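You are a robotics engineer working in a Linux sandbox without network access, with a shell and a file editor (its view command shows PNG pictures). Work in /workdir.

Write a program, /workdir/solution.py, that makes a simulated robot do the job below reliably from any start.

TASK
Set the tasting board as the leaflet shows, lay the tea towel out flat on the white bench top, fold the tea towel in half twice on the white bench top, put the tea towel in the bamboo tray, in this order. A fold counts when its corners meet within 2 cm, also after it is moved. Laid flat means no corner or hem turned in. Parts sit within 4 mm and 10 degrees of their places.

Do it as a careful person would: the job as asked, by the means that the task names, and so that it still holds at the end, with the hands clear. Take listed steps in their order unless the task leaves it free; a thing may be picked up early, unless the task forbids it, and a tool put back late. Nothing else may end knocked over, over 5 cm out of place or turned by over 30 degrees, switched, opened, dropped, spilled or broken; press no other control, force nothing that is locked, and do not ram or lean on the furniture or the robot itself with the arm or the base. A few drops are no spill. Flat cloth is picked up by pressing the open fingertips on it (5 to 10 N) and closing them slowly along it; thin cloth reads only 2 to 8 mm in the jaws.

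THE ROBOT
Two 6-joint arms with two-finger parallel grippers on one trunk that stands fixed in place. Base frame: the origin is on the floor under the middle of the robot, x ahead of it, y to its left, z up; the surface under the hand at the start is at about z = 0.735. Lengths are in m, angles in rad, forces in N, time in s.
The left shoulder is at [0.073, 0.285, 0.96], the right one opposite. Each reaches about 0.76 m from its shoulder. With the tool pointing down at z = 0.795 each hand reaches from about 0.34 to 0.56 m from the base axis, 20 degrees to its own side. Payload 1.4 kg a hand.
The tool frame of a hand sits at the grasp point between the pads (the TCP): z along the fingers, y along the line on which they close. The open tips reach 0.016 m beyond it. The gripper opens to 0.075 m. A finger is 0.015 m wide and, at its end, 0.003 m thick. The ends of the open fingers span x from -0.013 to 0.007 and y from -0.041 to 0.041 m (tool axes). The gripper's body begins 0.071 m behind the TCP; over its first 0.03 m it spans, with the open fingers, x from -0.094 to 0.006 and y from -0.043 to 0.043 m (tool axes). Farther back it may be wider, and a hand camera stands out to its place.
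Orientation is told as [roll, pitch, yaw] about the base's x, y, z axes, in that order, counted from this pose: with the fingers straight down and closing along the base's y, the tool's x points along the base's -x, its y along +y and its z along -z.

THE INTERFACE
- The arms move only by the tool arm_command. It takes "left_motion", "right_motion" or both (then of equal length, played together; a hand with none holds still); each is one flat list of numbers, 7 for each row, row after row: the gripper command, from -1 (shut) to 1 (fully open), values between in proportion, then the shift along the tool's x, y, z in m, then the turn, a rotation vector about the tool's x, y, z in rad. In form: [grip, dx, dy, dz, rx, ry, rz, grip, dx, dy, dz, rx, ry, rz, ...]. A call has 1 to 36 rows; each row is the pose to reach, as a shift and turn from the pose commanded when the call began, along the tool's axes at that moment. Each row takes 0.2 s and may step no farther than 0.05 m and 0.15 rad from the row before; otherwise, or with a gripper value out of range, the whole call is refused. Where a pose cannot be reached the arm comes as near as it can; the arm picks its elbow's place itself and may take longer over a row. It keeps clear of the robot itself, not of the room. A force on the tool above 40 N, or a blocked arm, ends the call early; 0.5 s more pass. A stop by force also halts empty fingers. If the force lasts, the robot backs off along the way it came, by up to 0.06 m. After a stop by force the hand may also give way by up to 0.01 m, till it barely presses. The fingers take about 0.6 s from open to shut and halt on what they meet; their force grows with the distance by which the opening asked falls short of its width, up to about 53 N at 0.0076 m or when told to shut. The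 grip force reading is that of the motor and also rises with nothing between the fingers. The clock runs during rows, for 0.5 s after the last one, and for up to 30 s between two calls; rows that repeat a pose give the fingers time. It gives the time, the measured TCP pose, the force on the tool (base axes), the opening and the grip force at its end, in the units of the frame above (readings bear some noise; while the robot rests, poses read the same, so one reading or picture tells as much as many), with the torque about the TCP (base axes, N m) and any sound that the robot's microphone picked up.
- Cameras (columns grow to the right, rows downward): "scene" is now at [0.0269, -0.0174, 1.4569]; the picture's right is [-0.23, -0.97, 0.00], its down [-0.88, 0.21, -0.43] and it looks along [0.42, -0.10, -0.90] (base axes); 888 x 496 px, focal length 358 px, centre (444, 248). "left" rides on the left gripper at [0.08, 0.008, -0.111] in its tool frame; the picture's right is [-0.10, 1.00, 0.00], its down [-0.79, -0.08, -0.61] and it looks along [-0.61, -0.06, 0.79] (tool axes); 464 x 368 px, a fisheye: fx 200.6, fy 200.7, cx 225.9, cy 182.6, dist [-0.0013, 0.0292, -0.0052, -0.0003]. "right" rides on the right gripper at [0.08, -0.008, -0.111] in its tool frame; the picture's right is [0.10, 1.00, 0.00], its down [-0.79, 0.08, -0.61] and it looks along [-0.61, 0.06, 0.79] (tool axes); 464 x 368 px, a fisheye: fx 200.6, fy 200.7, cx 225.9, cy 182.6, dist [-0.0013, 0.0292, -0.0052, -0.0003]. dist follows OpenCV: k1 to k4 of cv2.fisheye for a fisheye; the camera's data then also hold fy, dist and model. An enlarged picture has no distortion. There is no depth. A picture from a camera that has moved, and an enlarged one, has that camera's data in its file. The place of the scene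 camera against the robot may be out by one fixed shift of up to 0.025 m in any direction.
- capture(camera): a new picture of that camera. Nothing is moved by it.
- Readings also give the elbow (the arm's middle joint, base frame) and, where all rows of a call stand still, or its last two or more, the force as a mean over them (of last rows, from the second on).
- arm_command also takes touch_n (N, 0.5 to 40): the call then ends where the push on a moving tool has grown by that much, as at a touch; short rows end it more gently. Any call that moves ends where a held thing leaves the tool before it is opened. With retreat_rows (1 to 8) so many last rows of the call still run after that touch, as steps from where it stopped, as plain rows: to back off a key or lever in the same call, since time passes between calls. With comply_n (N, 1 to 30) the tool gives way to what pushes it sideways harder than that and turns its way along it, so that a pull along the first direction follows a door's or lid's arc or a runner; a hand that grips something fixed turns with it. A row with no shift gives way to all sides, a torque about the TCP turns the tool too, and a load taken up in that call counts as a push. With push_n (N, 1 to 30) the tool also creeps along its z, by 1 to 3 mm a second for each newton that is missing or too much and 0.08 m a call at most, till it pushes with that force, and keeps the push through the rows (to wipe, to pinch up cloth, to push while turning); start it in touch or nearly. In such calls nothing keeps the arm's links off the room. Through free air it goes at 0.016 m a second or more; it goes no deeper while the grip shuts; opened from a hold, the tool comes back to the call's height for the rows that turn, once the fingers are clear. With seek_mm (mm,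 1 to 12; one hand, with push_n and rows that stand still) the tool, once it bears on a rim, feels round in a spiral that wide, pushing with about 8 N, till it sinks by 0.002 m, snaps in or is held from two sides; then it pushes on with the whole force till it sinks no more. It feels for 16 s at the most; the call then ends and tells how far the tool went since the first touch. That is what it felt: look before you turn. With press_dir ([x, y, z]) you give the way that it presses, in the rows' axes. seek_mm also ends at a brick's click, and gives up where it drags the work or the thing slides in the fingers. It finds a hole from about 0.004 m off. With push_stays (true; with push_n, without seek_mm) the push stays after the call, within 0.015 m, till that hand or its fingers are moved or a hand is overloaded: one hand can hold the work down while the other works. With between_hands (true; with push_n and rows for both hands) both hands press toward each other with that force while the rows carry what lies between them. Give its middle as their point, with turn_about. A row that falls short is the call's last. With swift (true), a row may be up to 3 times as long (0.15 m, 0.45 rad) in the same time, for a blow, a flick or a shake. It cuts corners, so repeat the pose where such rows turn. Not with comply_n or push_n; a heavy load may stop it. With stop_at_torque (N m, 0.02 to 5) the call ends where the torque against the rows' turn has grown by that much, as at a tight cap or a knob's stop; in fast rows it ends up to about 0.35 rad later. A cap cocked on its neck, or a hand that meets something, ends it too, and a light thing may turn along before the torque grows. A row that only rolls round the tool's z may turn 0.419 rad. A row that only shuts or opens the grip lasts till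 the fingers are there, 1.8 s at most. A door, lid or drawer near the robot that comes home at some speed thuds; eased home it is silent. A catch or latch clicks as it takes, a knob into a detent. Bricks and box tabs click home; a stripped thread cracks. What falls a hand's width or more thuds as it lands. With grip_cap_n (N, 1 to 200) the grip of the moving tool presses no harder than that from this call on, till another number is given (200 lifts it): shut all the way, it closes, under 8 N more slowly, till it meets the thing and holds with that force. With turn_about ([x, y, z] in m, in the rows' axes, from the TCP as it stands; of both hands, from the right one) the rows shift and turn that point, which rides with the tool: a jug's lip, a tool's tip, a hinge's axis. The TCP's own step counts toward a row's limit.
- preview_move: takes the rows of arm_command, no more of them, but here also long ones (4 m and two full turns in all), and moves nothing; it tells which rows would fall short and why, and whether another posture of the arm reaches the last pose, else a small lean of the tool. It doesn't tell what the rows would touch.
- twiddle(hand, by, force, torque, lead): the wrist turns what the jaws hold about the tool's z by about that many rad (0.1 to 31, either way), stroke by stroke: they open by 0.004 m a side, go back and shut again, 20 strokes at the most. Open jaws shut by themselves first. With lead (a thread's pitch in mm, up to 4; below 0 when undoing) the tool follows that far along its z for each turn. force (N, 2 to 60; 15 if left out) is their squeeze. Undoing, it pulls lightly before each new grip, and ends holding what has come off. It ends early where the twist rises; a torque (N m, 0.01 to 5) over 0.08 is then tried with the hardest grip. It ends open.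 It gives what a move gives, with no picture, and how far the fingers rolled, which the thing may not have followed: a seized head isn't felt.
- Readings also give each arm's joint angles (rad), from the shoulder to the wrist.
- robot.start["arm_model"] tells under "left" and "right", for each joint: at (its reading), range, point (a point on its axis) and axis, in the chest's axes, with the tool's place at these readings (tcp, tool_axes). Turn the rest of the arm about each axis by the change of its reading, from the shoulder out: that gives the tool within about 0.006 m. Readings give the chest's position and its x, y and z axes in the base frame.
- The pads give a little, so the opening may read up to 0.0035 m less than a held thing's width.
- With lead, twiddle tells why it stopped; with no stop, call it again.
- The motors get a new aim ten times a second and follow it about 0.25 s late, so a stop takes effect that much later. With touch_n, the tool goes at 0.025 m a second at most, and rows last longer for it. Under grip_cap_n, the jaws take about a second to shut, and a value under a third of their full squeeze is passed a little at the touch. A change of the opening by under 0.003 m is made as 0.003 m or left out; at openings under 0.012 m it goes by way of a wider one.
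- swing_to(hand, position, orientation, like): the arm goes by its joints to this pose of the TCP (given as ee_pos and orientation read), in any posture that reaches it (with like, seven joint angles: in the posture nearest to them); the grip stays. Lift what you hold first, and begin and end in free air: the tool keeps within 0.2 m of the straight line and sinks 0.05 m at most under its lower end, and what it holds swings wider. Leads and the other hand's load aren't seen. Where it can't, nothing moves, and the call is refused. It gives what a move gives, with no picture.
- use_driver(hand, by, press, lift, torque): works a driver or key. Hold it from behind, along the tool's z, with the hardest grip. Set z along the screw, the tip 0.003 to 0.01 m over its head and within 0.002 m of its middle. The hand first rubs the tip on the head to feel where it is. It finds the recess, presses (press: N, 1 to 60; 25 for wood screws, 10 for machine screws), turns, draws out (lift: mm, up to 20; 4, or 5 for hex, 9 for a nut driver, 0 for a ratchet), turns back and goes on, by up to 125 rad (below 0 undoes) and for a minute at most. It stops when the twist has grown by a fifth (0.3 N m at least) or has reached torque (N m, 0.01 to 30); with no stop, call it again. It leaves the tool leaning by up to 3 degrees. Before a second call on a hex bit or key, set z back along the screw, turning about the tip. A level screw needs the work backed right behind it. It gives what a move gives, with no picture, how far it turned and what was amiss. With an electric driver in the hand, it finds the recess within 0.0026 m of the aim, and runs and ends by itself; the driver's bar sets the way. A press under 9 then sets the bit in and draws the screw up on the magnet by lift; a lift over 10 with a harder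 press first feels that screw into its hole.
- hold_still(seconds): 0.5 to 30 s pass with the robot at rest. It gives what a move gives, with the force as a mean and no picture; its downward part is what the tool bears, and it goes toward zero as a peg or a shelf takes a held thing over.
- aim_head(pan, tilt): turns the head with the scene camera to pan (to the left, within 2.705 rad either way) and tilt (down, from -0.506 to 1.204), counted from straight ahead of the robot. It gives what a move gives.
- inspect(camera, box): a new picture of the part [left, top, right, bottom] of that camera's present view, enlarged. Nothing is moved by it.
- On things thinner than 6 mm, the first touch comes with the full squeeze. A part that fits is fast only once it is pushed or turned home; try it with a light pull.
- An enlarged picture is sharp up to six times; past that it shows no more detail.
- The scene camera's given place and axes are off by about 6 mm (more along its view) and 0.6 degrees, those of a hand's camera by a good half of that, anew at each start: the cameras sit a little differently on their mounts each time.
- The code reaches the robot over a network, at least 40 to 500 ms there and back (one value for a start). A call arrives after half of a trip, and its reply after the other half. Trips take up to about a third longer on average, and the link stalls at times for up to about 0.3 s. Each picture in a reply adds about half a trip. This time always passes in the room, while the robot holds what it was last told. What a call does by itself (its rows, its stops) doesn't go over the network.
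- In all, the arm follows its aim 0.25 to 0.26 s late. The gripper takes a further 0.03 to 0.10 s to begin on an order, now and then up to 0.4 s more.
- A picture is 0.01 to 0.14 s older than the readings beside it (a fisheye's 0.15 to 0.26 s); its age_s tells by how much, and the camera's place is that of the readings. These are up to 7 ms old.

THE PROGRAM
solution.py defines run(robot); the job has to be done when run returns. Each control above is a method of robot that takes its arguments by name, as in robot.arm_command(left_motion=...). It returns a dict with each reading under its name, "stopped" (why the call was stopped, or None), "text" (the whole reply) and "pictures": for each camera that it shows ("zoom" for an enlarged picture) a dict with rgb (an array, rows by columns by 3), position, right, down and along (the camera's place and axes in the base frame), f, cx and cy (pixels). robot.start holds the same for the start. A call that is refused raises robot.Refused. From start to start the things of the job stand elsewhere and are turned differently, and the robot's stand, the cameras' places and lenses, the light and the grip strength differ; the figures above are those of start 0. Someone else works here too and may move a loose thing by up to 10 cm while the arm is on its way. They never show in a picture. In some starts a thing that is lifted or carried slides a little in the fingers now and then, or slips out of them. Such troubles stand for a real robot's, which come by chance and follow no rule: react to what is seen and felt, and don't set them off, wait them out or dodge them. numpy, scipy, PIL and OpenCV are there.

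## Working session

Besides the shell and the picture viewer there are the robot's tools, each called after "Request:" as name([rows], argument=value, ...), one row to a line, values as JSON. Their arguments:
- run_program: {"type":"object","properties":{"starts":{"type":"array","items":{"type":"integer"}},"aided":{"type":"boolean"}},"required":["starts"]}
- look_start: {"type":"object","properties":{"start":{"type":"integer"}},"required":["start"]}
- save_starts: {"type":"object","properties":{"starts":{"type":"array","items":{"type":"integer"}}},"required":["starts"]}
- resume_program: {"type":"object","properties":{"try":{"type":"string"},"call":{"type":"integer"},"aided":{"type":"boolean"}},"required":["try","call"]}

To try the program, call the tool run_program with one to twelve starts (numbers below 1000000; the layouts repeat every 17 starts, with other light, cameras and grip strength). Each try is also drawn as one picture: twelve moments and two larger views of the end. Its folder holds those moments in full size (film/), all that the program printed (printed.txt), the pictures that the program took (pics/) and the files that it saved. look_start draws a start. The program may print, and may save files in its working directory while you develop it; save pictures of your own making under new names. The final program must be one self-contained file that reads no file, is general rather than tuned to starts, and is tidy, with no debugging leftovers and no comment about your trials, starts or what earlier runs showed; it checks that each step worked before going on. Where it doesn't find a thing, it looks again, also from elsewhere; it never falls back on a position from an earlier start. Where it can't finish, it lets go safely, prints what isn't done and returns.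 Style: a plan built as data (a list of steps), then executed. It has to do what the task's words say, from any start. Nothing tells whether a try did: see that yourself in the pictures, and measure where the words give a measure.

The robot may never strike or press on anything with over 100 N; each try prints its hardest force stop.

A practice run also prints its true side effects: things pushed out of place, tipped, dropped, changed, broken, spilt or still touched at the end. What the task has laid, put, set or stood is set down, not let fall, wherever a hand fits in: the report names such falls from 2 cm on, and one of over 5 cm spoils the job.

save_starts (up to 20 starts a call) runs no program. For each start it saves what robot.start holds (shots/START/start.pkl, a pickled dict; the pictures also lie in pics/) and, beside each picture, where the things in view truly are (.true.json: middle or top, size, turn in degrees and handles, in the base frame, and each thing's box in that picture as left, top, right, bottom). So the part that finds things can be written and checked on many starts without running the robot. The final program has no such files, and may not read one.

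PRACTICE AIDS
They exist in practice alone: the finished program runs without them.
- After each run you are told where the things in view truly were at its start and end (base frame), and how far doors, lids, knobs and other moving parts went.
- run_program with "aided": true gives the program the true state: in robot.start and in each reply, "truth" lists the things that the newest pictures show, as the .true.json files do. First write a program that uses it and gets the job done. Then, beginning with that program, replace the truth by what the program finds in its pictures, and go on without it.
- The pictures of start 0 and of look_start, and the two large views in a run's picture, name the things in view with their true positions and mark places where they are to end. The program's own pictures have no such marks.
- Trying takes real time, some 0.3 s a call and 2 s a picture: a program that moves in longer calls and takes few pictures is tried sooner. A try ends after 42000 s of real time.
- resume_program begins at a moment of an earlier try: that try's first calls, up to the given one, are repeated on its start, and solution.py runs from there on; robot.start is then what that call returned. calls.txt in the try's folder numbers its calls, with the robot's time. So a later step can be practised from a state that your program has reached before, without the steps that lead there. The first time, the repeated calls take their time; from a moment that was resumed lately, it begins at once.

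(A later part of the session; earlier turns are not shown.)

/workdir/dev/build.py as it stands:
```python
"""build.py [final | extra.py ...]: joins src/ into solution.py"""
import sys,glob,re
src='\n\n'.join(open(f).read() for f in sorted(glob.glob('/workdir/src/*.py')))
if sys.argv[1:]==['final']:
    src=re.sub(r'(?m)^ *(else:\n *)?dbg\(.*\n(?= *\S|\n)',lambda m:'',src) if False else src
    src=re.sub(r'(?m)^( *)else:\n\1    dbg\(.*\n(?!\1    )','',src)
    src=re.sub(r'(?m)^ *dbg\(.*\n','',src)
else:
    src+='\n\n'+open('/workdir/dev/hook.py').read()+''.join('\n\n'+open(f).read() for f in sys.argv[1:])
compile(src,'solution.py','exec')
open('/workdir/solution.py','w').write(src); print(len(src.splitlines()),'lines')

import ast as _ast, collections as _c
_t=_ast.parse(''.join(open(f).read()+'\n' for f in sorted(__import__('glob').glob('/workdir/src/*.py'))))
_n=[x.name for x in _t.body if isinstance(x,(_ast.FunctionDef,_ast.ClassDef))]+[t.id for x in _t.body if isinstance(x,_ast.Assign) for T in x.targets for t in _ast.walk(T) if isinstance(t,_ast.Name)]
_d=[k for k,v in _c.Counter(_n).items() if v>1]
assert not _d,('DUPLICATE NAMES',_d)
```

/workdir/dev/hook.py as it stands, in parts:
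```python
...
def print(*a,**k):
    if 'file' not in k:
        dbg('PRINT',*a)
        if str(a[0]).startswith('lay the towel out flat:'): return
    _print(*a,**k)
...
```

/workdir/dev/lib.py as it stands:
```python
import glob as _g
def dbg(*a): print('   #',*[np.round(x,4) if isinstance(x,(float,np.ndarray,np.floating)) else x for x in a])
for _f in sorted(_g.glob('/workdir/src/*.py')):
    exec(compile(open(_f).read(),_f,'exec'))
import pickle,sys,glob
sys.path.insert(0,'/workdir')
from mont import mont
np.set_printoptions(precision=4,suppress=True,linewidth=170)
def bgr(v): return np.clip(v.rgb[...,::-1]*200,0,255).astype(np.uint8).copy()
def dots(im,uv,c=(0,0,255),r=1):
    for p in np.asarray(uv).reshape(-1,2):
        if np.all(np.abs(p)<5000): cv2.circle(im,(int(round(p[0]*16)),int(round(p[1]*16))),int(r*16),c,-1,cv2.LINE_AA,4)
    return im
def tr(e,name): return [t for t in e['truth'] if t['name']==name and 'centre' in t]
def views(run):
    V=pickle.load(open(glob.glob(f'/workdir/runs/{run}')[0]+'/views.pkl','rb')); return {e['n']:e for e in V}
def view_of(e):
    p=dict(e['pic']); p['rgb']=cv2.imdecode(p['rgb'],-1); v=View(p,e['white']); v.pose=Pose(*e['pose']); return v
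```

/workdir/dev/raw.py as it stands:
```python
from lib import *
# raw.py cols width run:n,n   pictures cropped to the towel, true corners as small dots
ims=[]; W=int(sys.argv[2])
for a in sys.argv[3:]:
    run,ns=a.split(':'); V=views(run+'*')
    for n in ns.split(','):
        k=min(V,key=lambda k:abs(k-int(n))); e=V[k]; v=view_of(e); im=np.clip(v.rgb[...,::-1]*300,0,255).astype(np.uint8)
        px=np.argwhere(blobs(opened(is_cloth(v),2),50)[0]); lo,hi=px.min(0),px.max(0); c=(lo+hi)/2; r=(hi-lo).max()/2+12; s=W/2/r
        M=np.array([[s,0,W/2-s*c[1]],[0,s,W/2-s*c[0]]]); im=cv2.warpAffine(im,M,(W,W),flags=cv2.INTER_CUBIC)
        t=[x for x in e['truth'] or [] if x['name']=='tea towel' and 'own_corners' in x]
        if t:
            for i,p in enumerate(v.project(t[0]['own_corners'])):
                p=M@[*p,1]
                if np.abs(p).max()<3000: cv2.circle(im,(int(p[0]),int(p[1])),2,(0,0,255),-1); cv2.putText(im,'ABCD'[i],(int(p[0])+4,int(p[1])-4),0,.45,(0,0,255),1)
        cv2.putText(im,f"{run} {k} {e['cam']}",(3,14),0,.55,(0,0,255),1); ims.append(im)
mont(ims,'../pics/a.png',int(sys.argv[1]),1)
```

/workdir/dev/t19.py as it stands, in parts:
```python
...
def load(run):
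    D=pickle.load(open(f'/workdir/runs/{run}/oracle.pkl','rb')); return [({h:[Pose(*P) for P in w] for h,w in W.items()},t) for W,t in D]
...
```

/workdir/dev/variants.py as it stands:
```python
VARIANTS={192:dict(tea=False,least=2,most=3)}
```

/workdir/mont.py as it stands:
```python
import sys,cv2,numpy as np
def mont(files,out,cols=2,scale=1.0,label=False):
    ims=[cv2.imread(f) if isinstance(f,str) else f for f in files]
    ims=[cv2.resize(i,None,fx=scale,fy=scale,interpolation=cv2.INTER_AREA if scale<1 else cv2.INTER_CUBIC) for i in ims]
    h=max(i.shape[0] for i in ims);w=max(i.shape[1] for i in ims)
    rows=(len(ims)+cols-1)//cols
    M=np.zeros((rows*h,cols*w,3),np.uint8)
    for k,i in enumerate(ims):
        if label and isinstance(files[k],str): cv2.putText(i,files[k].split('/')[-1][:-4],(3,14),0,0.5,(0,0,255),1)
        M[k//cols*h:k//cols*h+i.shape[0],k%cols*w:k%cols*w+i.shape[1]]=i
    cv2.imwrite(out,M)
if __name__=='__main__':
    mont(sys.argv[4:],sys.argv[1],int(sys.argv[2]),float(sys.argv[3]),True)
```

```bash
cd /workdir/dev; python3 - <<'E'
import lib
print([(i,s.name) for i,s in enumerate(lib.PLAN)])
E

```

```text
[(0, 'look the bench over'), (1, 'put the teapot in its place'), (2, 'put the lid in its place'), (3, 'put the cup 1 in its place'), (4, 'put the cup 2 in its place'), (5, 'put the cup 3 in its place'), (6, 'lay the towel out flat'), (7, 'fold the towel in half'), (8, 'turn the towel lengthwise'), (9, 'fold the towel in half again'), (10, 'turn the towel to the tray'), (11, 'put the towel in the tray'), (12, 'take the hands clear')]
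```

```bash
cd /workdir/dev; echo "VARIANTS={184:dict(tea=False,skip=8,folds=[[-1,0]])}" > variants.py; python3 build.py x2.py; timeout 500 python3 mock.py 14 2>&1 | tail -30 | cut -c1-200
```

```text
2620 lines
14 [ 0.43 -0.  ] over hemlay 
 crease pinches ('right', [0.43, -0.143], [0.0, 0.0, -1.0], 1.57, 0.86) ('left', [0.43, 0.133], [0.0, -0.12, -0.99], -1.57, 0.86)
f1 [ 0.42 -0.  ] 0.00 0.00 
 slide right 1.89987739439134 1.5707963705062848 [ 0.468 -0.005] [ 0.43  -0.005] 4.371138828673793e-08
turn 
 crease pinches ('right', [0.43, -0.067], [-0.0, 0.66, -0.75], 1.57, 0.67) ('left', [0.43, 0.051], [0.0, -0.66, -0.75], -1.57, np.float64(0.47))
f2[gap -5 [press_on, settle] ] [ 0.42 -0.02] 0.00 0.00 
 slide right 1.8769135430703132 -1.5707963705062848 [ 0.468 -0.025] [0.41   0.0345] 1.5707963064555273
turn tray 
```

Request:
resume_program(try="027_start184", call=763, aided=true)

```text
start 184: the program ran to its end; ended at 1410 s after 198 calls; force stops 1, the hardest at 43 N; side effects: none; picture: runs/035_start184/film.png
truly, at the start (base frame, m): tasting board middle [0.514, -0.411, 0.743], turned -87.0 degrees; clay teapot middle [0.366, -0.133, 0.759], turned 106.0 degrees; teapot lid middle [0.382, -0.469, 0.748], turned -164.0 degrees; tasting cup middle [0.366, -0.242, 0.752], turned -98.0 degrees; tasting cup middle [0.279, -0.293, 0.752], turned 46.0 degrees; tasting cup middle [0.383, -0.358, 0.752], turned 170.0 degrees; tea towel middle [0.512, -0.002, 0.751], its own corners [[0.503, 0.116, 0.736], [0.467, 0.011, 0.736], [0.57, -0.088, 0.736], [0.57, 0.045, 0.736]], 29% lying open; white bench top top [0.57, -0.01, 0.735], turned -90.0 degrees; bamboo tray top [0.41, 0.325, 0.739], turned -90.0 degrees; bamboo tray middle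 [0.41, 0.325, 0.746], turned -90.0 degrees
truly, at the end (base frame, m): tasting board middle [0.514, -0.411, 0.743], turned -87.0 degrees; clay teapot middle [0.55, -0.41, 0.769], turned -87.0 degrees; teapot lid middle [0.55, -0.407, 0.799], turned 59.0 degrees; tasting cup middle [0.476, -0.413, 0.762], turned 124.0 degrees; tasting cup middle [0.478, -0.481, 0.762], turned 8.0 degrees; tasting cup middle [0.47, -0.345, 0.762], turned 142.0 degrees; tea towel middle [0.423, -0.056, 0.742], its own corners [[0.429, -0.084, 0.736], [0.521, -0.095, 0.748], [0.5, -0.12, 0.737], [0.426, -0.152, 0.742]], 31% lying open; white bench top top [0.57, -0.01, 0.735], turned -90.0 degrees; bamboo tray top [0.41, 0.325, 0.739], turned -90.0 degrees; bamboo tray middle [0.41, 0.325, 0.746], turned -90.0 degrees
turn_lengthwise True 0.5 [  2  10 283 284 284 285]
fold_again True 0.31 [ 35  70  82  84  97 112]
turn_to_tray True 0.31 [ 35  67  79  80  93 111]
put the towel in the tray: the fingers didn't get round the folded towel
put the towel in the tray: the fingers didn't get round the folded towel
put_in_tray False 0.31 [ 34  68  80  81  93 111]
real 2505 clock 1409.7 calls 198
```

```bash
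cd /workdir; cut -c1-260 runs/035_start184/dbg.txt | grep -v "cloth seen\|survey" | head -70
```

```text
   0    0.0 V 184 {'twist': 7.0, 'insets': (0.012, 0.018), 'under': 0.075, 'folds': [[-1, 0]], 'angle': 0.7853981633974483, 'strip': 0.024, 'back': 0.006, 'sweep': 0.07, 'fsweep': 0.07, 'behind': 0.018, 'roll': 0.05, 'press': 4.0, 'f1': {}, 'f2': {}, 'tea': Fa
   0    0.0 STEP look the bench over
   4 1096.3 not a teapot [ 0.55  -0.436] 0.2857
   5 1096.3 not a cup [0.452 0.55 ] 0.0833
   6 1096.3 not a cup [0.512 0.55 ] 0.1458
   6 1096.3 STEP turn the towel lengthwise
  10 1107.6 fingers left [-0.004 -0.    -0.   ] 0.875
  10 1107.6 slab seen [-14.345  14.187 -10.464] [ 1.927  3.971 -0.917] 0.9065
  14 1115.6 fingers right [ 0.    -0.001 -0.007] 0.9219
  14 1115.6 slab seen [ 1.919 27.07  -6.882] [-0.449  3.659  3.207] 0.7978
  18 1120.5 not a teapot [ 0.55  -0.436] 0.2946
  19 1120.5 not a cup [0.452 0.55 ] 0.0833
  20 1120.5 not a cup [0.512 0.55 ] 0.1562
  21 1120.5 TRUE look 0.5 0.748 [[519, 149, 737], [519, 148, 740], [528, -138, 748], [519, -138, 745]]
  21 1120.5 slide right 1.9037 1.5351 [ 0.449 -0.016] [ 0.43 -0.02] 0.0357
  29 1139.2 hover right [ 8.921 -6.765  9.854]
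  32 1143.0 pressed right 0.6461 [15.024 -7.942  0.14 ] [-2.5, -3.3, 7.9]
  32 1143.0 TRUE pressed 0.5 0.748 [[519, 149, 737], [519, 148, 740], [528, -138, 748], [519, -138, 745]] ('r', [464, -24, 737], 74.9)
  33 1148.5 TRUE slid [0.4, 1.1, 5.7] 0.5 0.749 [[331, 94, 737], [332, 94, 740], [592, -17, 748], [588, -26, 745]] ('r', [441, -27, 736], 74.9)
  34 1150.4 PRINT turn_lengthwise True 0.5 [  2  10 283 284 284 285]
  34 1150.4 STEP fold the towel in half again
  38 1158.1 not a teapot [ 0.55  -0.436] 0.2768
  39 1158.1 not a cup [0.452 0.55 ] 0.0833
  40 1158.1 not a cup [0.512 0.55 ] 0.1562
  41 1158.1 TRUE look 0.5 0.748 [[330, 95, 737], [331, 94, 739], [591, -17, 748], [588, -26, 745]]
  41 1158.1 QUAD [0.298 0.143 0.289 0.146] [-0.408 -0.913]
  41 1158.1 crease pinches ('right', [0.403, -0.102], [0.27, 0.6, -0.75], 1.15, 0.72) ('left', [0.45, 0.003], [-0.27, -0.6, -0.75], -1.99, 0.63)
  41 1158.1 lay plan 0.2778 [ 0.415 -0.04   0.742] [-1. -0. -0.] 0.4204
  51 1180.2 hover right [ 2.328 -3.941 11.78 ]
  54 1184.1 hover right [ 2.202 -3.148 11.786]
  57 1188.0 hover right [-0.334 -2.612  9.831]
  60 1191.9 hover right [-0.206  3.426  9.977]
  63 1195.9 pressed right 3.1227 [-2.042  4.596 -1.019] [0.7, -0.1, 10.3]
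  66 1200.1 hover right [ 0.798 -2.566  8.055]
  69 1204.0 hover right [ 1.032  1.607 10.76 ]
  72 1208.0 pressed right 3.0403 [ 3.246  7.527 -1.335] [-0.1, -0.9, 10.9]
  75 1212.3 hover right [-0.122 -0.135  9.406]
  78 1216.2 pressed right 3.1937 [-0.615  0.336 -1.698] [-0.8, -1.7, 11.9]
  81 1220.2 hover left [ 8.066  7.918 11.289]
  84 1224.1 hover left [1.966 6.718 6.589]
  87 1228.1 hover left [1.165 2.518 9.989]
  90 1232.0 hover left [ 1.865 -0.382 10.689]
  93 1236.3 pressed left 2.5106 [ 4.766 -1.681  0.2  ] [-1.6, 1.8, 10.7]
  96 1240.5 hover left [ 1.748 -1.122  7.9  ]
  99 1244.4 hover left [ 1.448 -0.222  9.2  ]
 102 1248.1 pressed left -0.4 [-0.634  1.819 -0.2  ] [1.0, 0.2, 10.0]
 102 1248.1 TRUE pressed 0.51 0.749 [[327, 87, 737], [328, 86, 739], [588, -26, 749], [585, -34, 745]] ('l', [450, 5, 737], 42.6) ('r', [403, -101, 735], 42.9)
 103 1253.7 STOP stopped in row 10 (left hand): the held thing left the tool; the commanded pose  ('l', [0.452, 0.006, 0.755], [1.6, -0.5, 0.2]) ('r', [0.404, -0.103, 0.754], [0.0, 0.5, -0.5]) gap 0.030
 105 1256.7 TRUE shut 0.46 0.757 [[346, 83, 737], [346, 81, 739], [577, -30, 749], [574, -38, 745]] ('l', [448, 0, 736], 1.9) ('r', [402, -99, 735], 2.3)
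 106 1258.1 TRUE lifted 0.46 0.765 [[343, 82, 737], [343, 80, 739], [575, -39, 749], [572, -47, 745]] ('l', [449, 1, 749], 1.9) ('r', [402, -100, 749], 2.3)
 111 1263.8 TRUE hung [0, 0] 0.11 0.908 [[383, -36, 736], [446, 20, 762], [458, 11, 757], [451, -58, 736]] ('l', [448, 4, 889], 1.9) ('r', [405, -102, 894], 2.3)
 113 1269.6 TRUE ready 0.12 0.912 [[550, -48, 736], [628, 33, 771], [641, 42, 773], [605, -53, 736]] ('l', [613, 15, 894], 1.9) ('r', [613, -98, 889], 1.9)
 114 1272.7 TRUE laid [[0.53, 0.66, -0.53], [0.53, -0.67, -0.53]] 0.3 0.766 [[502, -49, 736], [522, 45, 747], [546, 22, 736], [570, -58, 743]] ('l', [412, 19, 740], 1.9) ('r', [410, -97, 741], 1.9)
 116 1275.9 TRUE opened 0.3 0.766 [[502, -49, 736], [523, 45, 746], [546, 22, 736], [571, -56, 744]] ('l', [418, 21, 743], 14.1) ('r', [414, -99, 744], 14.1)
 117 1277.7 TRUE out 0.31 0.765 [[502, -49, 736], [522, 45, 746], [546, 22, 736], [571, -56, 743]] ('l', [373, 26, 745], 14.1) ('r', [364, -103, 746], 14.1)
 124 1289.6 not a teapot [ 0.55  -0.436] 0.2857
 125 1289.6 not a cup [0.452 0.55 ] 0.0833
 126 1289.6 not a cup [0.512 0.55 ] 0.1458
 127 1289.6 TRUE look 0.31 0.765 [[502, -49, 736], [522, 45, 746], [546, 22, 736], [571, -56, 743]]
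 127 1289.6 FOLD2 [0.167 0.184 0.151 0.149] [0.177 0.197 0.177 0.197] [0.001 0.014 0.016 0.012]
 127 1289.6 PRINT fold_again True 0.31 [ 35  70  82  84  97 112]
 127 1289.6 STEP turn the towel to the tray
 130 1289.6 not a teapot [ 0.55  -0.436] 0.2946
 131 1289.6 not a cup [0.452 0.55 ] 0.0833
 132 1289.6 not a cup [0.512 0.55 ] 0.1667
 133 1289.6 TRUE look 0.31 0.765 [[502, -49, 736], [522, 45, 746], [546, 22, 736], [571, -56, 743]]
 133 1289.6 slide left 1.8203 -1.4697 [ 0.471 -0.06 ] [0.419 0.021] -0.0556
 141 1312.8 hover left [-9.298 -7.286  8.632]
 144 1316.5 pressed left 6.0683 [-7.807 -8.281 -0.729] [-1.5, 3.4, 5.2]
 144 1316.5 TRUE pressed 0.31 0.762 [[502, -48, 736], [523, 43, 747], [546, 19, 737], [569, -60, 742]] ('l', [463, -69, 738], 74.9)
```

```bash
cd /workdir/dev; python3 raw.py 4 400 035_start184:41,102,109,111,127,133; ls ../runs/035_start184/; python3 - <<'E'
import pickle
V=pickle.load(open('/workdir/runs/035_start184/views.pkl','rb'))
print([(v['n'],v['cam']) for v in V if 95<v['n']<130])
E
```

```text
calls.pkl
calls.txt
dbg.txt
film
film.png
marks.pkl
pics
printed.txt
solution.py
views.pkl
[(96, 'left'), (99, 'left'), (102, 'left'), (109, 'right'), (111, 'left'), (122, 'scene'), (123, 'scene'), (124, 'scene'), (125, 'scene'), (126, 'scene'), (127, 'scene'), (128, 'scene'), (129, 'scene')]
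```

View /workdir/pics/a.png

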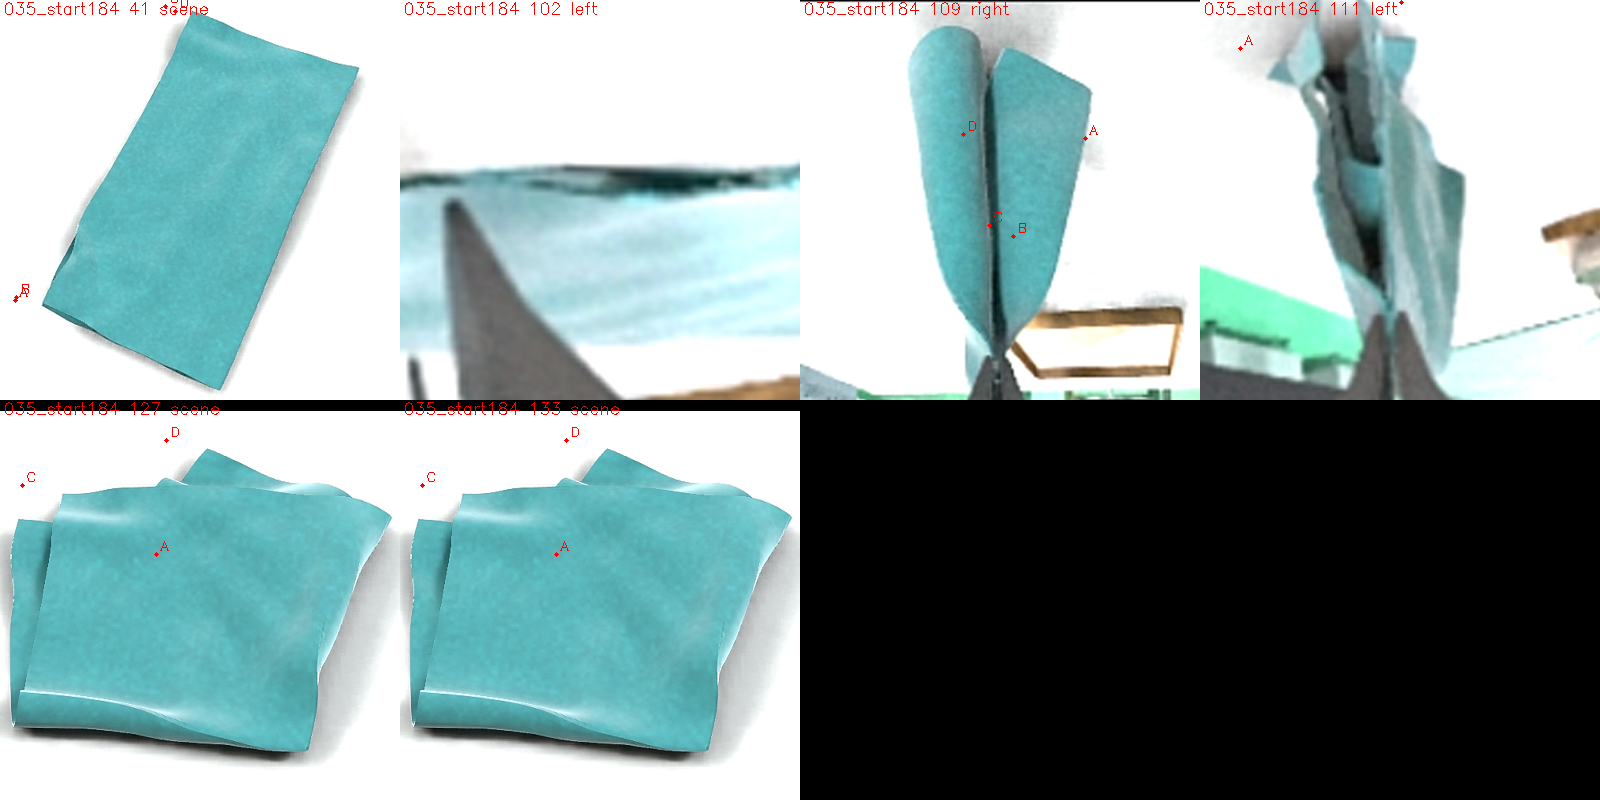

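```bash
cd /workdir; for r in 021_start198 022_start198 023_start198 024_start198 025_start198 026_start198 027_start184 028_start184; do echo == $r; head -1 runs/$r/dbg.txt | cut -c1-200; awk '/STEP fold2/{f=1} /STEP tray/{f=0} f' runs/$r/dbg.txt | grep "TRUE pressed\|TRUE shut\|TRUE hung\|TRUE laid" | cut -c13-190; done
```

```text
== 021_start198
   0    0.0 V 21 {'force': 7.0, 'rows': 12, 'aim': 0.005, 'press': 5.0, 'back': 0.0, 'f1': {'dir': 3.141592653589793, 'opening': 0.05, 'tilt': 0.8, 'end': 0.005, 'drag': 0.03, 'force': 7.0, 'goal': 0.
TRUE pressed 0.5 0.76 [[513, -111, 736], [499, -117, 736], [518, 175, 738], [506, 174, 741]] ('l', [476, 27, 739], 54.3)
TRUE shut 0.46 0.764 [[521, -90, 736], [508, -98, 736], [517, 179, 738], [513, 161, 741]] ('l', [478, 20, 738], 1.8)
TRUE hung 0.29 0.898 [[531, 32, 782], [506, -98, 736], [516, 179, 740], [515, 47, 750]] ('l', [475, 27, 887], 1.8)
TRUE laid 0.28 0.782 [[558, 3, 736], [488, -113, 741], [500, 168, 744], [472, -35, 737]] ('l', [498, 98, 738], 1.8)
== 022_start198
   0    0.0 V 22 {'force': 7.0, 'rows': 12, 'aim': 0.005, 'press': 5.0, 'back': 0.0, 'f1': {'dir': 3.141592653589793, 'opening': 0.05, 'tilt': 0.8, 'end': 0.005, 'drag': 0.03, 'force': 7.0, 'goal': 0.
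TRUE pressed 0.49 0.761 [[515, -112, 736], [500, -118, 736], [518, 175, 738], [506, 174, 741]] ('l', [504, 29, 738], 68.4)
TRUE shut 0.44 0.766 [[551, -77, 736], [538, -88, 736], [549, 128, 737], [537, 132, 741]] ('l', [507, 24, 737], 4.7)
TRUE hung 0.16 0.909 [[559, 27, 789], [531, 10, 777], [550, 18, 779], [536, 22, 773]] ('l', [502, 32, 883], 4.4)
TRUE laid 0.26 0.769 [[599, 22, 736], [499, -10, 746], [565, 1, 736], [542, -2, 737]] ('l', [528, 103, 743], 4.4)
== 023_start198
   0    0.0 V 23 {'force': 7.0, 'rows': 12, 'aim': 0.005, 'press': 5.0, 'back': 0.0, 'f1': {'dir': 3.141592653589793, 'opening': 0.05, 'tilt': 0.8, 'end': 0.005, 'drag': 0.03, 'force': 7.0, 'goal': 0.
TRUE pressed 0.49 0.76 [[510, -109, 736], [495, -115, 736], [518, 174, 738], [506, 174, 741]] ('l', [449, 33, 738], 68.4)
TRUE shut 0.4 0.771 [[501, -89, 736], [487, -96, 736], [507, 152, 738], [493, 151, 741]] ('l', [449, 30, 738], 4.9)
TRUE hung 0.08 0.91 [[517, 19, 767], [493, 13, 755], [512, 41, 763], [503, 40, 767]] ('l', [452, 34, 882], 3.1)
TRUE laid 0.25 0.768 [[519, -15, 736], [499, -24, 736], [530, -6, 736], [512, 14, 736]] ('l', [479, 104, 743], 3.1)
== 024_start198
   0    0.0 V 24 {'force': 7.0, 'rows': 12, 'aim': 0.005, 'press': 5.0, 'back': 0.0, 'f1': {'dir': 3.141592653589793, 'opening': 0.05, 'tilt': 0.8, 'end': 0.005, 'drag': 0.03, 'force': 7.0, 'goal': 0.
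TRUE pressed 0.49 0.76 [[514, -108, 736], [500, -114, 736], [518, 175, 738], [506, 174, 741]] ('l', [478, 31, 739], 68.4)
TRUE shut 0.42 0.765 [[541, -68, 736], [516, -98, 736], [535, 144, 739], [529, 121, 739]] ('l', [479, 25, 737], 3.9)
TRUE hung 0.12 0.906 [[555, -13, 816], [535, 7, 763], [538, 45, 758], [531, 55, 779]] ('l', [478, 33, 882], 3.9)
TRUE laid 0.26 0.767 [[580, 28, 736], [545, -22, 737], [558, -12, 738], [543, 24, 736]] ('l', [505, 104, 743], 3.9)
== 025_start198
   0    0.0 V 25 {'force': 7.0, 'rows': 12, 'aim': 0.005, 'press': 5.0, 'back': 0.0, 'f1': {'dir': 3.141592653589793, 'opening': 0.043, 'tilt': 0.8, 'end': 0.005, 'drag': 0.03, 'force': 7.0, 'goal': 0
TRUE pressed 0.52 0.751 [[514, -112, 737], [512, -118, 736], [531, 174, 744], [502, 180, 736]] ('l', [457, 26, 739], 70.5)
TRUE shut 0.43 0.771 [[517, -92, 738], [514, -105, 736], [533, 147, 743], [504, 150, 737]] ('l', [461, 21, 738], 2.9)
TRUE hung 0.08 0.909 [[530, 14, 772], [514, 17, 741], [522, 31, 741], [512, 29, 764]] ('l', [458, 29, 881], 2.9)
TRUE laid 0.26 0.769 [[541, -16, 742], [526, -43, 738], [539, -34, 736], [529, -10, 736]] ('l', [475, 93, 742], 2.6)
== 026_start198
   0    0.0 V 26 {'force': 7.0, 'rows': 12, 'aim': 0.005, 'press': 5.0, 'back': 0.0, 'f1': {'dir': 3.141592653589793, 'opening': 0.071, 'tilt': 0.8, 'end': 0.005, 'drag': 0.03, 'force': 7.0, 'goal': 0
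TRUE pressed 0.5 0.752 [[497, -128, 737], [497, -128, 736], [528, 160, 738], [510, 164, 740]] ('l', [452, 22, 739], 71.2)
TRUE shut 0.4 0.771 [[501, -97, 739], [501, -104, 736], [532, 126, 738], [513, 129, 739]] ('l', [453, 20, 739], 3.9)
TRUE hung 0.08 0.913 [[521, 3, 769], [506, 10, 749], [536, 39, 780], [515, 30, 771]] ('l', [454, 25, 882], 3.6)
TRUE laid 0.26 0.782 [[530, -16, 739], [516, -33, 736], [556, 8, 741], [516, 75, 736]] ('l', [482, 100, 744], 3.6)
== 027_start184
   0    0.0 V 27 {'force': 7.0, 'rows': 12, 'aim': 0.005, 'press': 5.0, 'back': 0.0, 'f1': {'dir': 3.141592653589793, 'opening': 0.043, 'tilt': 0.8, 'end': 0.005, 'drag': 0.03, 'force': 7.0, 'goal': 0
TRUE pressed 0.5 0.748 [[519, 149, 737], [519, 148, 740], [528, -138, 748], [519, -138, 745]] ('l', [452, -13, 737], 44.1)
TRUE shut 0.45 0.765 [[513, 130, 737], [511, 127, 738], [526, -129, 748], [517, -129, 744]] ('l', [454, -19, 737], 3.8)
TRUE hung 0.11 0.911 [[532, 27, 776], [521, 33, 772], [533, -27, 777], [508, -12, 760]] ('l', [451, -14, 891], 3.4)
TRUE laid 0.25 0.758 [[486, -23, 736], [467, -13, 736], [486, -24, 745], [461, -2, 754]] ('l', [421, 82, 738], 3.4)
== 028_start184
   0    0.0 V 28 {'force': 7.0, 'rows': 12, 'aim': 0.005, 'press': 5.0, 'back': 0.0, 'f1': {'dir': 3.141592653589793, 'opening': 0.071, 'tilt': 0.8, 'end': 0.005, 'drag': 0.03, 'force': 7.0, 'goal': 0
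TRUE pressed 0.49 0.75 [[508, 138, 736], [510, 141, 738], [510, -146, 736], [472, -137, 747]] ('l', [439, -23, 738], 71.1)
TRUE shut 0.39 0.781 [[514, 104, 736], [514, 106, 738], [500, -126, 736], [463, -112, 747]] ('l', [443, -24, 738], 3.0)
TRUE hung 0.08 0.905 [[509, -6, 766], [503, -1, 764], [509, -9, 762], [468, -12, 754]] ('l', [438, -20, 878], 3.0)
TRUE laid 0.26 0.766 [[481, -11, 737], [487, -4, 736], [479, -17, 737], [440, -15, 747]] ('l', [420, 82, 738], 3.0)
```

```bash
cd /workdir; grep -h "STOP" runs/02[1-8]*/dbg.txt runs/03[0-5]*/dbg.txt | cut -c1-100 | head -30; cd dev; python3 - <<'E'
import pickle,numpy as np
np.set_printoptions(precision=4,suppress=True,linewidth=200)
C=pickle.load(open('/workdir/runs/035_start184/calls.pkl','rb'))
for c in C:
    if c['n'] in(30,33,103,104,105,106):
        s=c['st']; print(c['n'],s['clock'],s['text'][:330].replace('\n',' | '))
        for h in('left','right'):
            if h+'_motion' in c['k']:
                m=np.array(c['k'][h+'_motion']).reshape(-1,7); print(h,len(m),m[0],m[-1],s[h+'_orientation'],s[h+'_gripper_width'],s[h+'_contact_force'])
E
sed -n 794,806p ../runs/035_start184/calls.txt
```

```text
  84 1173.4 STOP stopped in row 11 (left hand): the held thing left the tool; the commanded pose  ('
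  38 1100.5 STOP stopped in row 10 (left hand): the held thing left the tool; the commanded pose  ('
 118  856.4 STOP stopped in row 8 (left hand): the arm was blocked (arm near the other arm); the  ('
 748 1659.0 STOP stopped in row 10 (right hand): the held thing left the tool; the commanded pose ('
 566 1437.8 STOP  ('l', [0.551, 0.223, 0.753], [-4.2, -1.6, 7.7]) ('r', [0.509, -0.02, 0.753], [2.2,
 568 1439.8 STOP  ('l', [0.551, 0.222, 0.755], [0.3, 0.2, 1.6]) ('r', [0.509, -0.019, 0.752], [0.1, 
 771 1670.1 STOP stopped in row 8 (left hand): the held thing left the tool; the commanded pose i ('
 103 1253.7 STOP stopped in row 10 (left hand): the held thing left the tool; the commanded pose  ('
30 1141.6 clock: 1141.6 | left_ee_pos: [0.0546, 0.5745, 0.9722] | left_orientation: [0.028, 0.035, 1.491] | left_contact_force: [1.2, -3.0, -1.1] | left_moment: [0.01, 0.01, 0.04] | left_gripper_width: 0.0498 | left_finger_force: 0.0 | left_joint angles: [-1.56, 0.206, 0.0, 1.635, 1.333, 1.6, -0.07] | left_elbow: [0.061, 0.374, 1.218] | right_ee_pos: [0.46
right 5 [ 1.     -0.0032 -0.0018  0.0025  0.0047 -0.0019  0.004 ] [ 1.      0.0167 -0.008   0.0318  0.0343  0.0516 -0.0038] [-0.07, -0.213, 0.059] 0.0749 [-3.4, -2.9, 6.2]
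33 1148.5 clock: 1148.5 | left_ee_pos: [0.0545, 0.5745, 0.9723] | left_orientation: [0.028, 0.035, 1.491] | left_contact_force: [-0.1, -0.8, -0.5] | left_moment: [0.04, 0.03, 0.07] | left_gripper_width: 0.0498 | left_finger_force: 0.1 | left_joint angles: [-1.562, 0.206, 0.0, 1.635, 1.333, 1.6, -0.07] | left_elbow: [0.061, 0.374, 1.218] | right_ee_pos: [0.
right 21 [ 1.     -0.0095 -0.0006 -0.0095 -0.0245 -0.0186 -0.0564] [ 1.      0.025   0.0036 -0.0173 -0.3812 -0.0346 -1.5038] [0.011, -0.188, 1.576] 0.0749 [0.4, 1.1, 5.7]
103 1253.7 clock: 1253.7 | left_ee_pos: [0.464, 0.028, 0.7534] | left_orientation: [-0.043, -0.716, -1.995] | left_contact_force: [1.6, -0.5, 0.2] | left_mean force: [-0.19, 0.22, 9.2] | left_moment: [-0.08, 0.0, -0.01] | left_gripper_width: 0.0068 | left_finger_force: 0.0 | left_joint angles: [0.436, 1.115, 0.0, 1.079, 0.995, 0.855, -1.593] | left_elbow: [
left 12 [ 0.0511 -0.      0.     -0.      0.      0.     -0.    ] [-1. -0.  0. -0.  0.  0. -0.] [-0.043, -0.716, -1.995] 0.0068 [1.6, -0.5, 0.2]
right 12 [ 0.0511  0.      0.     -0.      0.     -0.      0.    ] [-1.  0.  0. -0.  0. -0.  0.] [-0.01, -0.728, 1.223] 0.0068 [0.0, 0.5, -0.5]
104 1255.4 clock: 1255.4 | left_ee_pos: [0.4623, 0.0277, 0.7506] | left_orientation: [-0.031, -0.705, -2.004] | left_contact_force: [2.3, 1.9, 10.9] | left_moment: [-0.12, 0.01, -0.02] | left_gripper_width: 0.0019 | left_finger_force: 58.4 | left_joint angles: [0.442, 1.101, 0.0, 1.115, 0.958, 0.866, -1.587] | left_elbow: [0.291, 0.191, 1.079] | right_ee_po
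left 3 [-0.9044  0.0142 -0.0124  0.0154  0.0374  0.0379 -0.0215] [-1.      0.0284 -0.0248  0.0308  0.0748  0.0759 -0.0431] [-0.031, -0.705, -2.004] 0.0019 [2.3, 1.9, 10.9]
right 3 [-0.9044  0.0253  0.0203  0.0013 -0.0438  0.0801  0.0404] [-1.      0.0505  0.0405  0.0027 -0.0875  0.1603  0.0809] [-0.003, -0.708, 1.222] 0.0023 [1.4, -2.3, 13.9]
105 1256.7 clock: 1256.7 | left_ee_pos: [0.4623, 0.0276, 0.7506] | left_orientation: [-0.031, -0.705, -2.004] | left_contact_force: [1.4, 1.7, 11.1] | left_mean force: [2.34, 1.39, 11.07] | left_moment: [-0.17, 0.0, 0.0] | left_gripper_width: 0.0019 | left_finger_force: 59.0 | left_joint angles: [0.442, 1.101, 0.0, 1.115, 0.958, 0.866, -1.587] | left_elbow:
left 2 [-1.  0.  0.  0.  0.  0.  0.] [-1.  0.  0.  0.  0.  0.  0.] [-0.031, -0.705, -2.004] 0.0019 [1.4, 1.7, 11.1]
right 2 [-1.  0.  0.  0.  0.  0.  0.] [-1.  0.  0.  0.  0.  0.  0.] [-0.003, -0.708, 1.222] 0.0023 [0.8, -1.2, 14.0]
106 1258.1 clock: 1258.1 | left_ee_pos: [0.4632, 0.0285, 0.7631] | left_orientation: [-0.028, -0.707, -2.003] | left_contact_force: [5.0, -1.8, -3.0] | left_moment: [-0.04, 0.06, 0.01] | left_gripper_width: 0.0019 | left_finger_force: 58.6 | left_joint angles: [0.44, 1.077, 0.0, 1.112, 0.984, 0.866, -1.587] | left_elbow: [0.2892, 0.1928, 1.0849] | right_ee_
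left 3 [-1.     -0.0176  0.0116 -0.0229 -0.0485 -0.0344  0.031 ] [-1.     -0.0396  0.0221 -0.0517 -0.0968 -0.0674  0.0615] [-0.028, -0.707, -2.003] 0.0019 [5.0, -1.8, -3.0]
right 3 [-1.     -0.0277 -0.0164 -0.0115  0.0418 -0.0739 -0.0431] [-1.     -0.0634 -0.0348 -0.0301  0.0897 -0.1549 -0.0912] [0.009, -0.702, 1.216] 0.0023 [2.1, 0.5, -2.9]
794 1143.0 s hold_still
795 1143.3 s capture
796 1148.5 s arm_command
797 1150.4 s arm_command
798 1158.1 s arm_command
799 1158.5 s capture
800 1159.1 s inspect
801 1159.9 s inspect
802 1160.6 s inspect
803 1161.1 s inspect
804 1161.7 s inspect
805 1169.5 s arm_command
806 1171.8 s arm_command
```

```bash
cd /workdir; cut -c1-220 runs/035_start184/dbg.txt | grep -v "cloth seen\|survey\|not a" | sed -n '57,80p'; cd dev; python3 raw.py 4 400 035_start184:152,163,167,176,184,187,190,196
```

```text
 146 1323.5 PRINT turn_to_tray True 0.31 [ 35  67  79  80  93 111]
 146 1323.5 STEP put the towel in the tray
 153 1331.2 TRUE look 0.31 0.76 [[432, -11, 736], [524, -16, 748], [504, -43, 737], [432, -78, 741]]
 162 1352.3 TRUE down [-4.561  3.535 -8.556] [-2.5, -0.3, 1.9] 0.31 0.76 [[432, -11, 736], [524, -16, 748], [504, -43, 737], [432, -78, 741]] ('l', [428, 91, 738], 28.9)
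 165 1356.2 TRUE round 0 0.31 0.76 [[431, -48, 736], [524, -55, 747], [503, -82, 737], [430, -115, 742]] ('l', [434, 19, 739], 28.9)
 167 1360.5 TRUE shut 0.31 0.76 [[431, -52, 736], [523, -59, 748], [503, -85, 737], [430, -119, 742]] ('l', [432, 25, 735], 1.9)
 167 1360.5 PRINT put the towel in the tray: the fingers didn't get round the folded towel
 169 1363.3 TRUE opened 0.31 0.76 [[431, -52, 736], [523, -59, 748], [503, -85, 737], [430, -119, 742]] ('l', [433, 20, 740], 35.7)
 179 1373.7 TRUE look 0.31 0.76 [[431, -52, 736], [523, -59, 748], [503, -85, 737], [430, -119, 742]]
 188 1394.6 TRUE down [-5.761  3.372 -8.528] [-0.8, 0.0, 2.8] 0.31 0.76 [[431, -52, 736], [523, -59, 748], [503, -85, 737], [430, -119, 742]] ('l', [428, 49, 738], 30.8)
 191 1398.4 TRUE round 0 0.31 0.76 [[430, -79, 736], [522, -90, 747], [500, -116, 737], [426, -146, 742]] ('l', [438, -17, 738], 30.8)
 193 1402.2 TRUE shut 0.31 0.76 [[429, -85, 736], [521, -95, 747], [500, -120, 737], [426, -152, 742]] ('l', [436, -10, 735], 1.9)
 193 1402.2 PRINT put the towel in the tray: the fingers didn't get round the folded towel
 195 1405.0 TRUE opened 0.31 0.76 [[429, -84, 736], [521, -95, 748], [500, -120, 737], [426, -152, 742]] ('l', [437, -15, 740], 35.7)
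 198 1409.7 PRINT put_in_tray False 0.31 [ 34  68  80  81  93 111]Traceback (most recent call last):
  File "/workdir/dev/raw.py", line 8, in <module>
    px=np.argwhere(blobs(opened(is_cloth(v),2),50)[0]); lo,hi=px.min(0),px.max(0); c=(lo+hi)/2; r=(hi-lo).max()/2+12; s=W/2/r
                   ~~~~~~~~~~~~~~~~~~~~~~~~~~~~~~~^^^
IndexError: list index out of range
```

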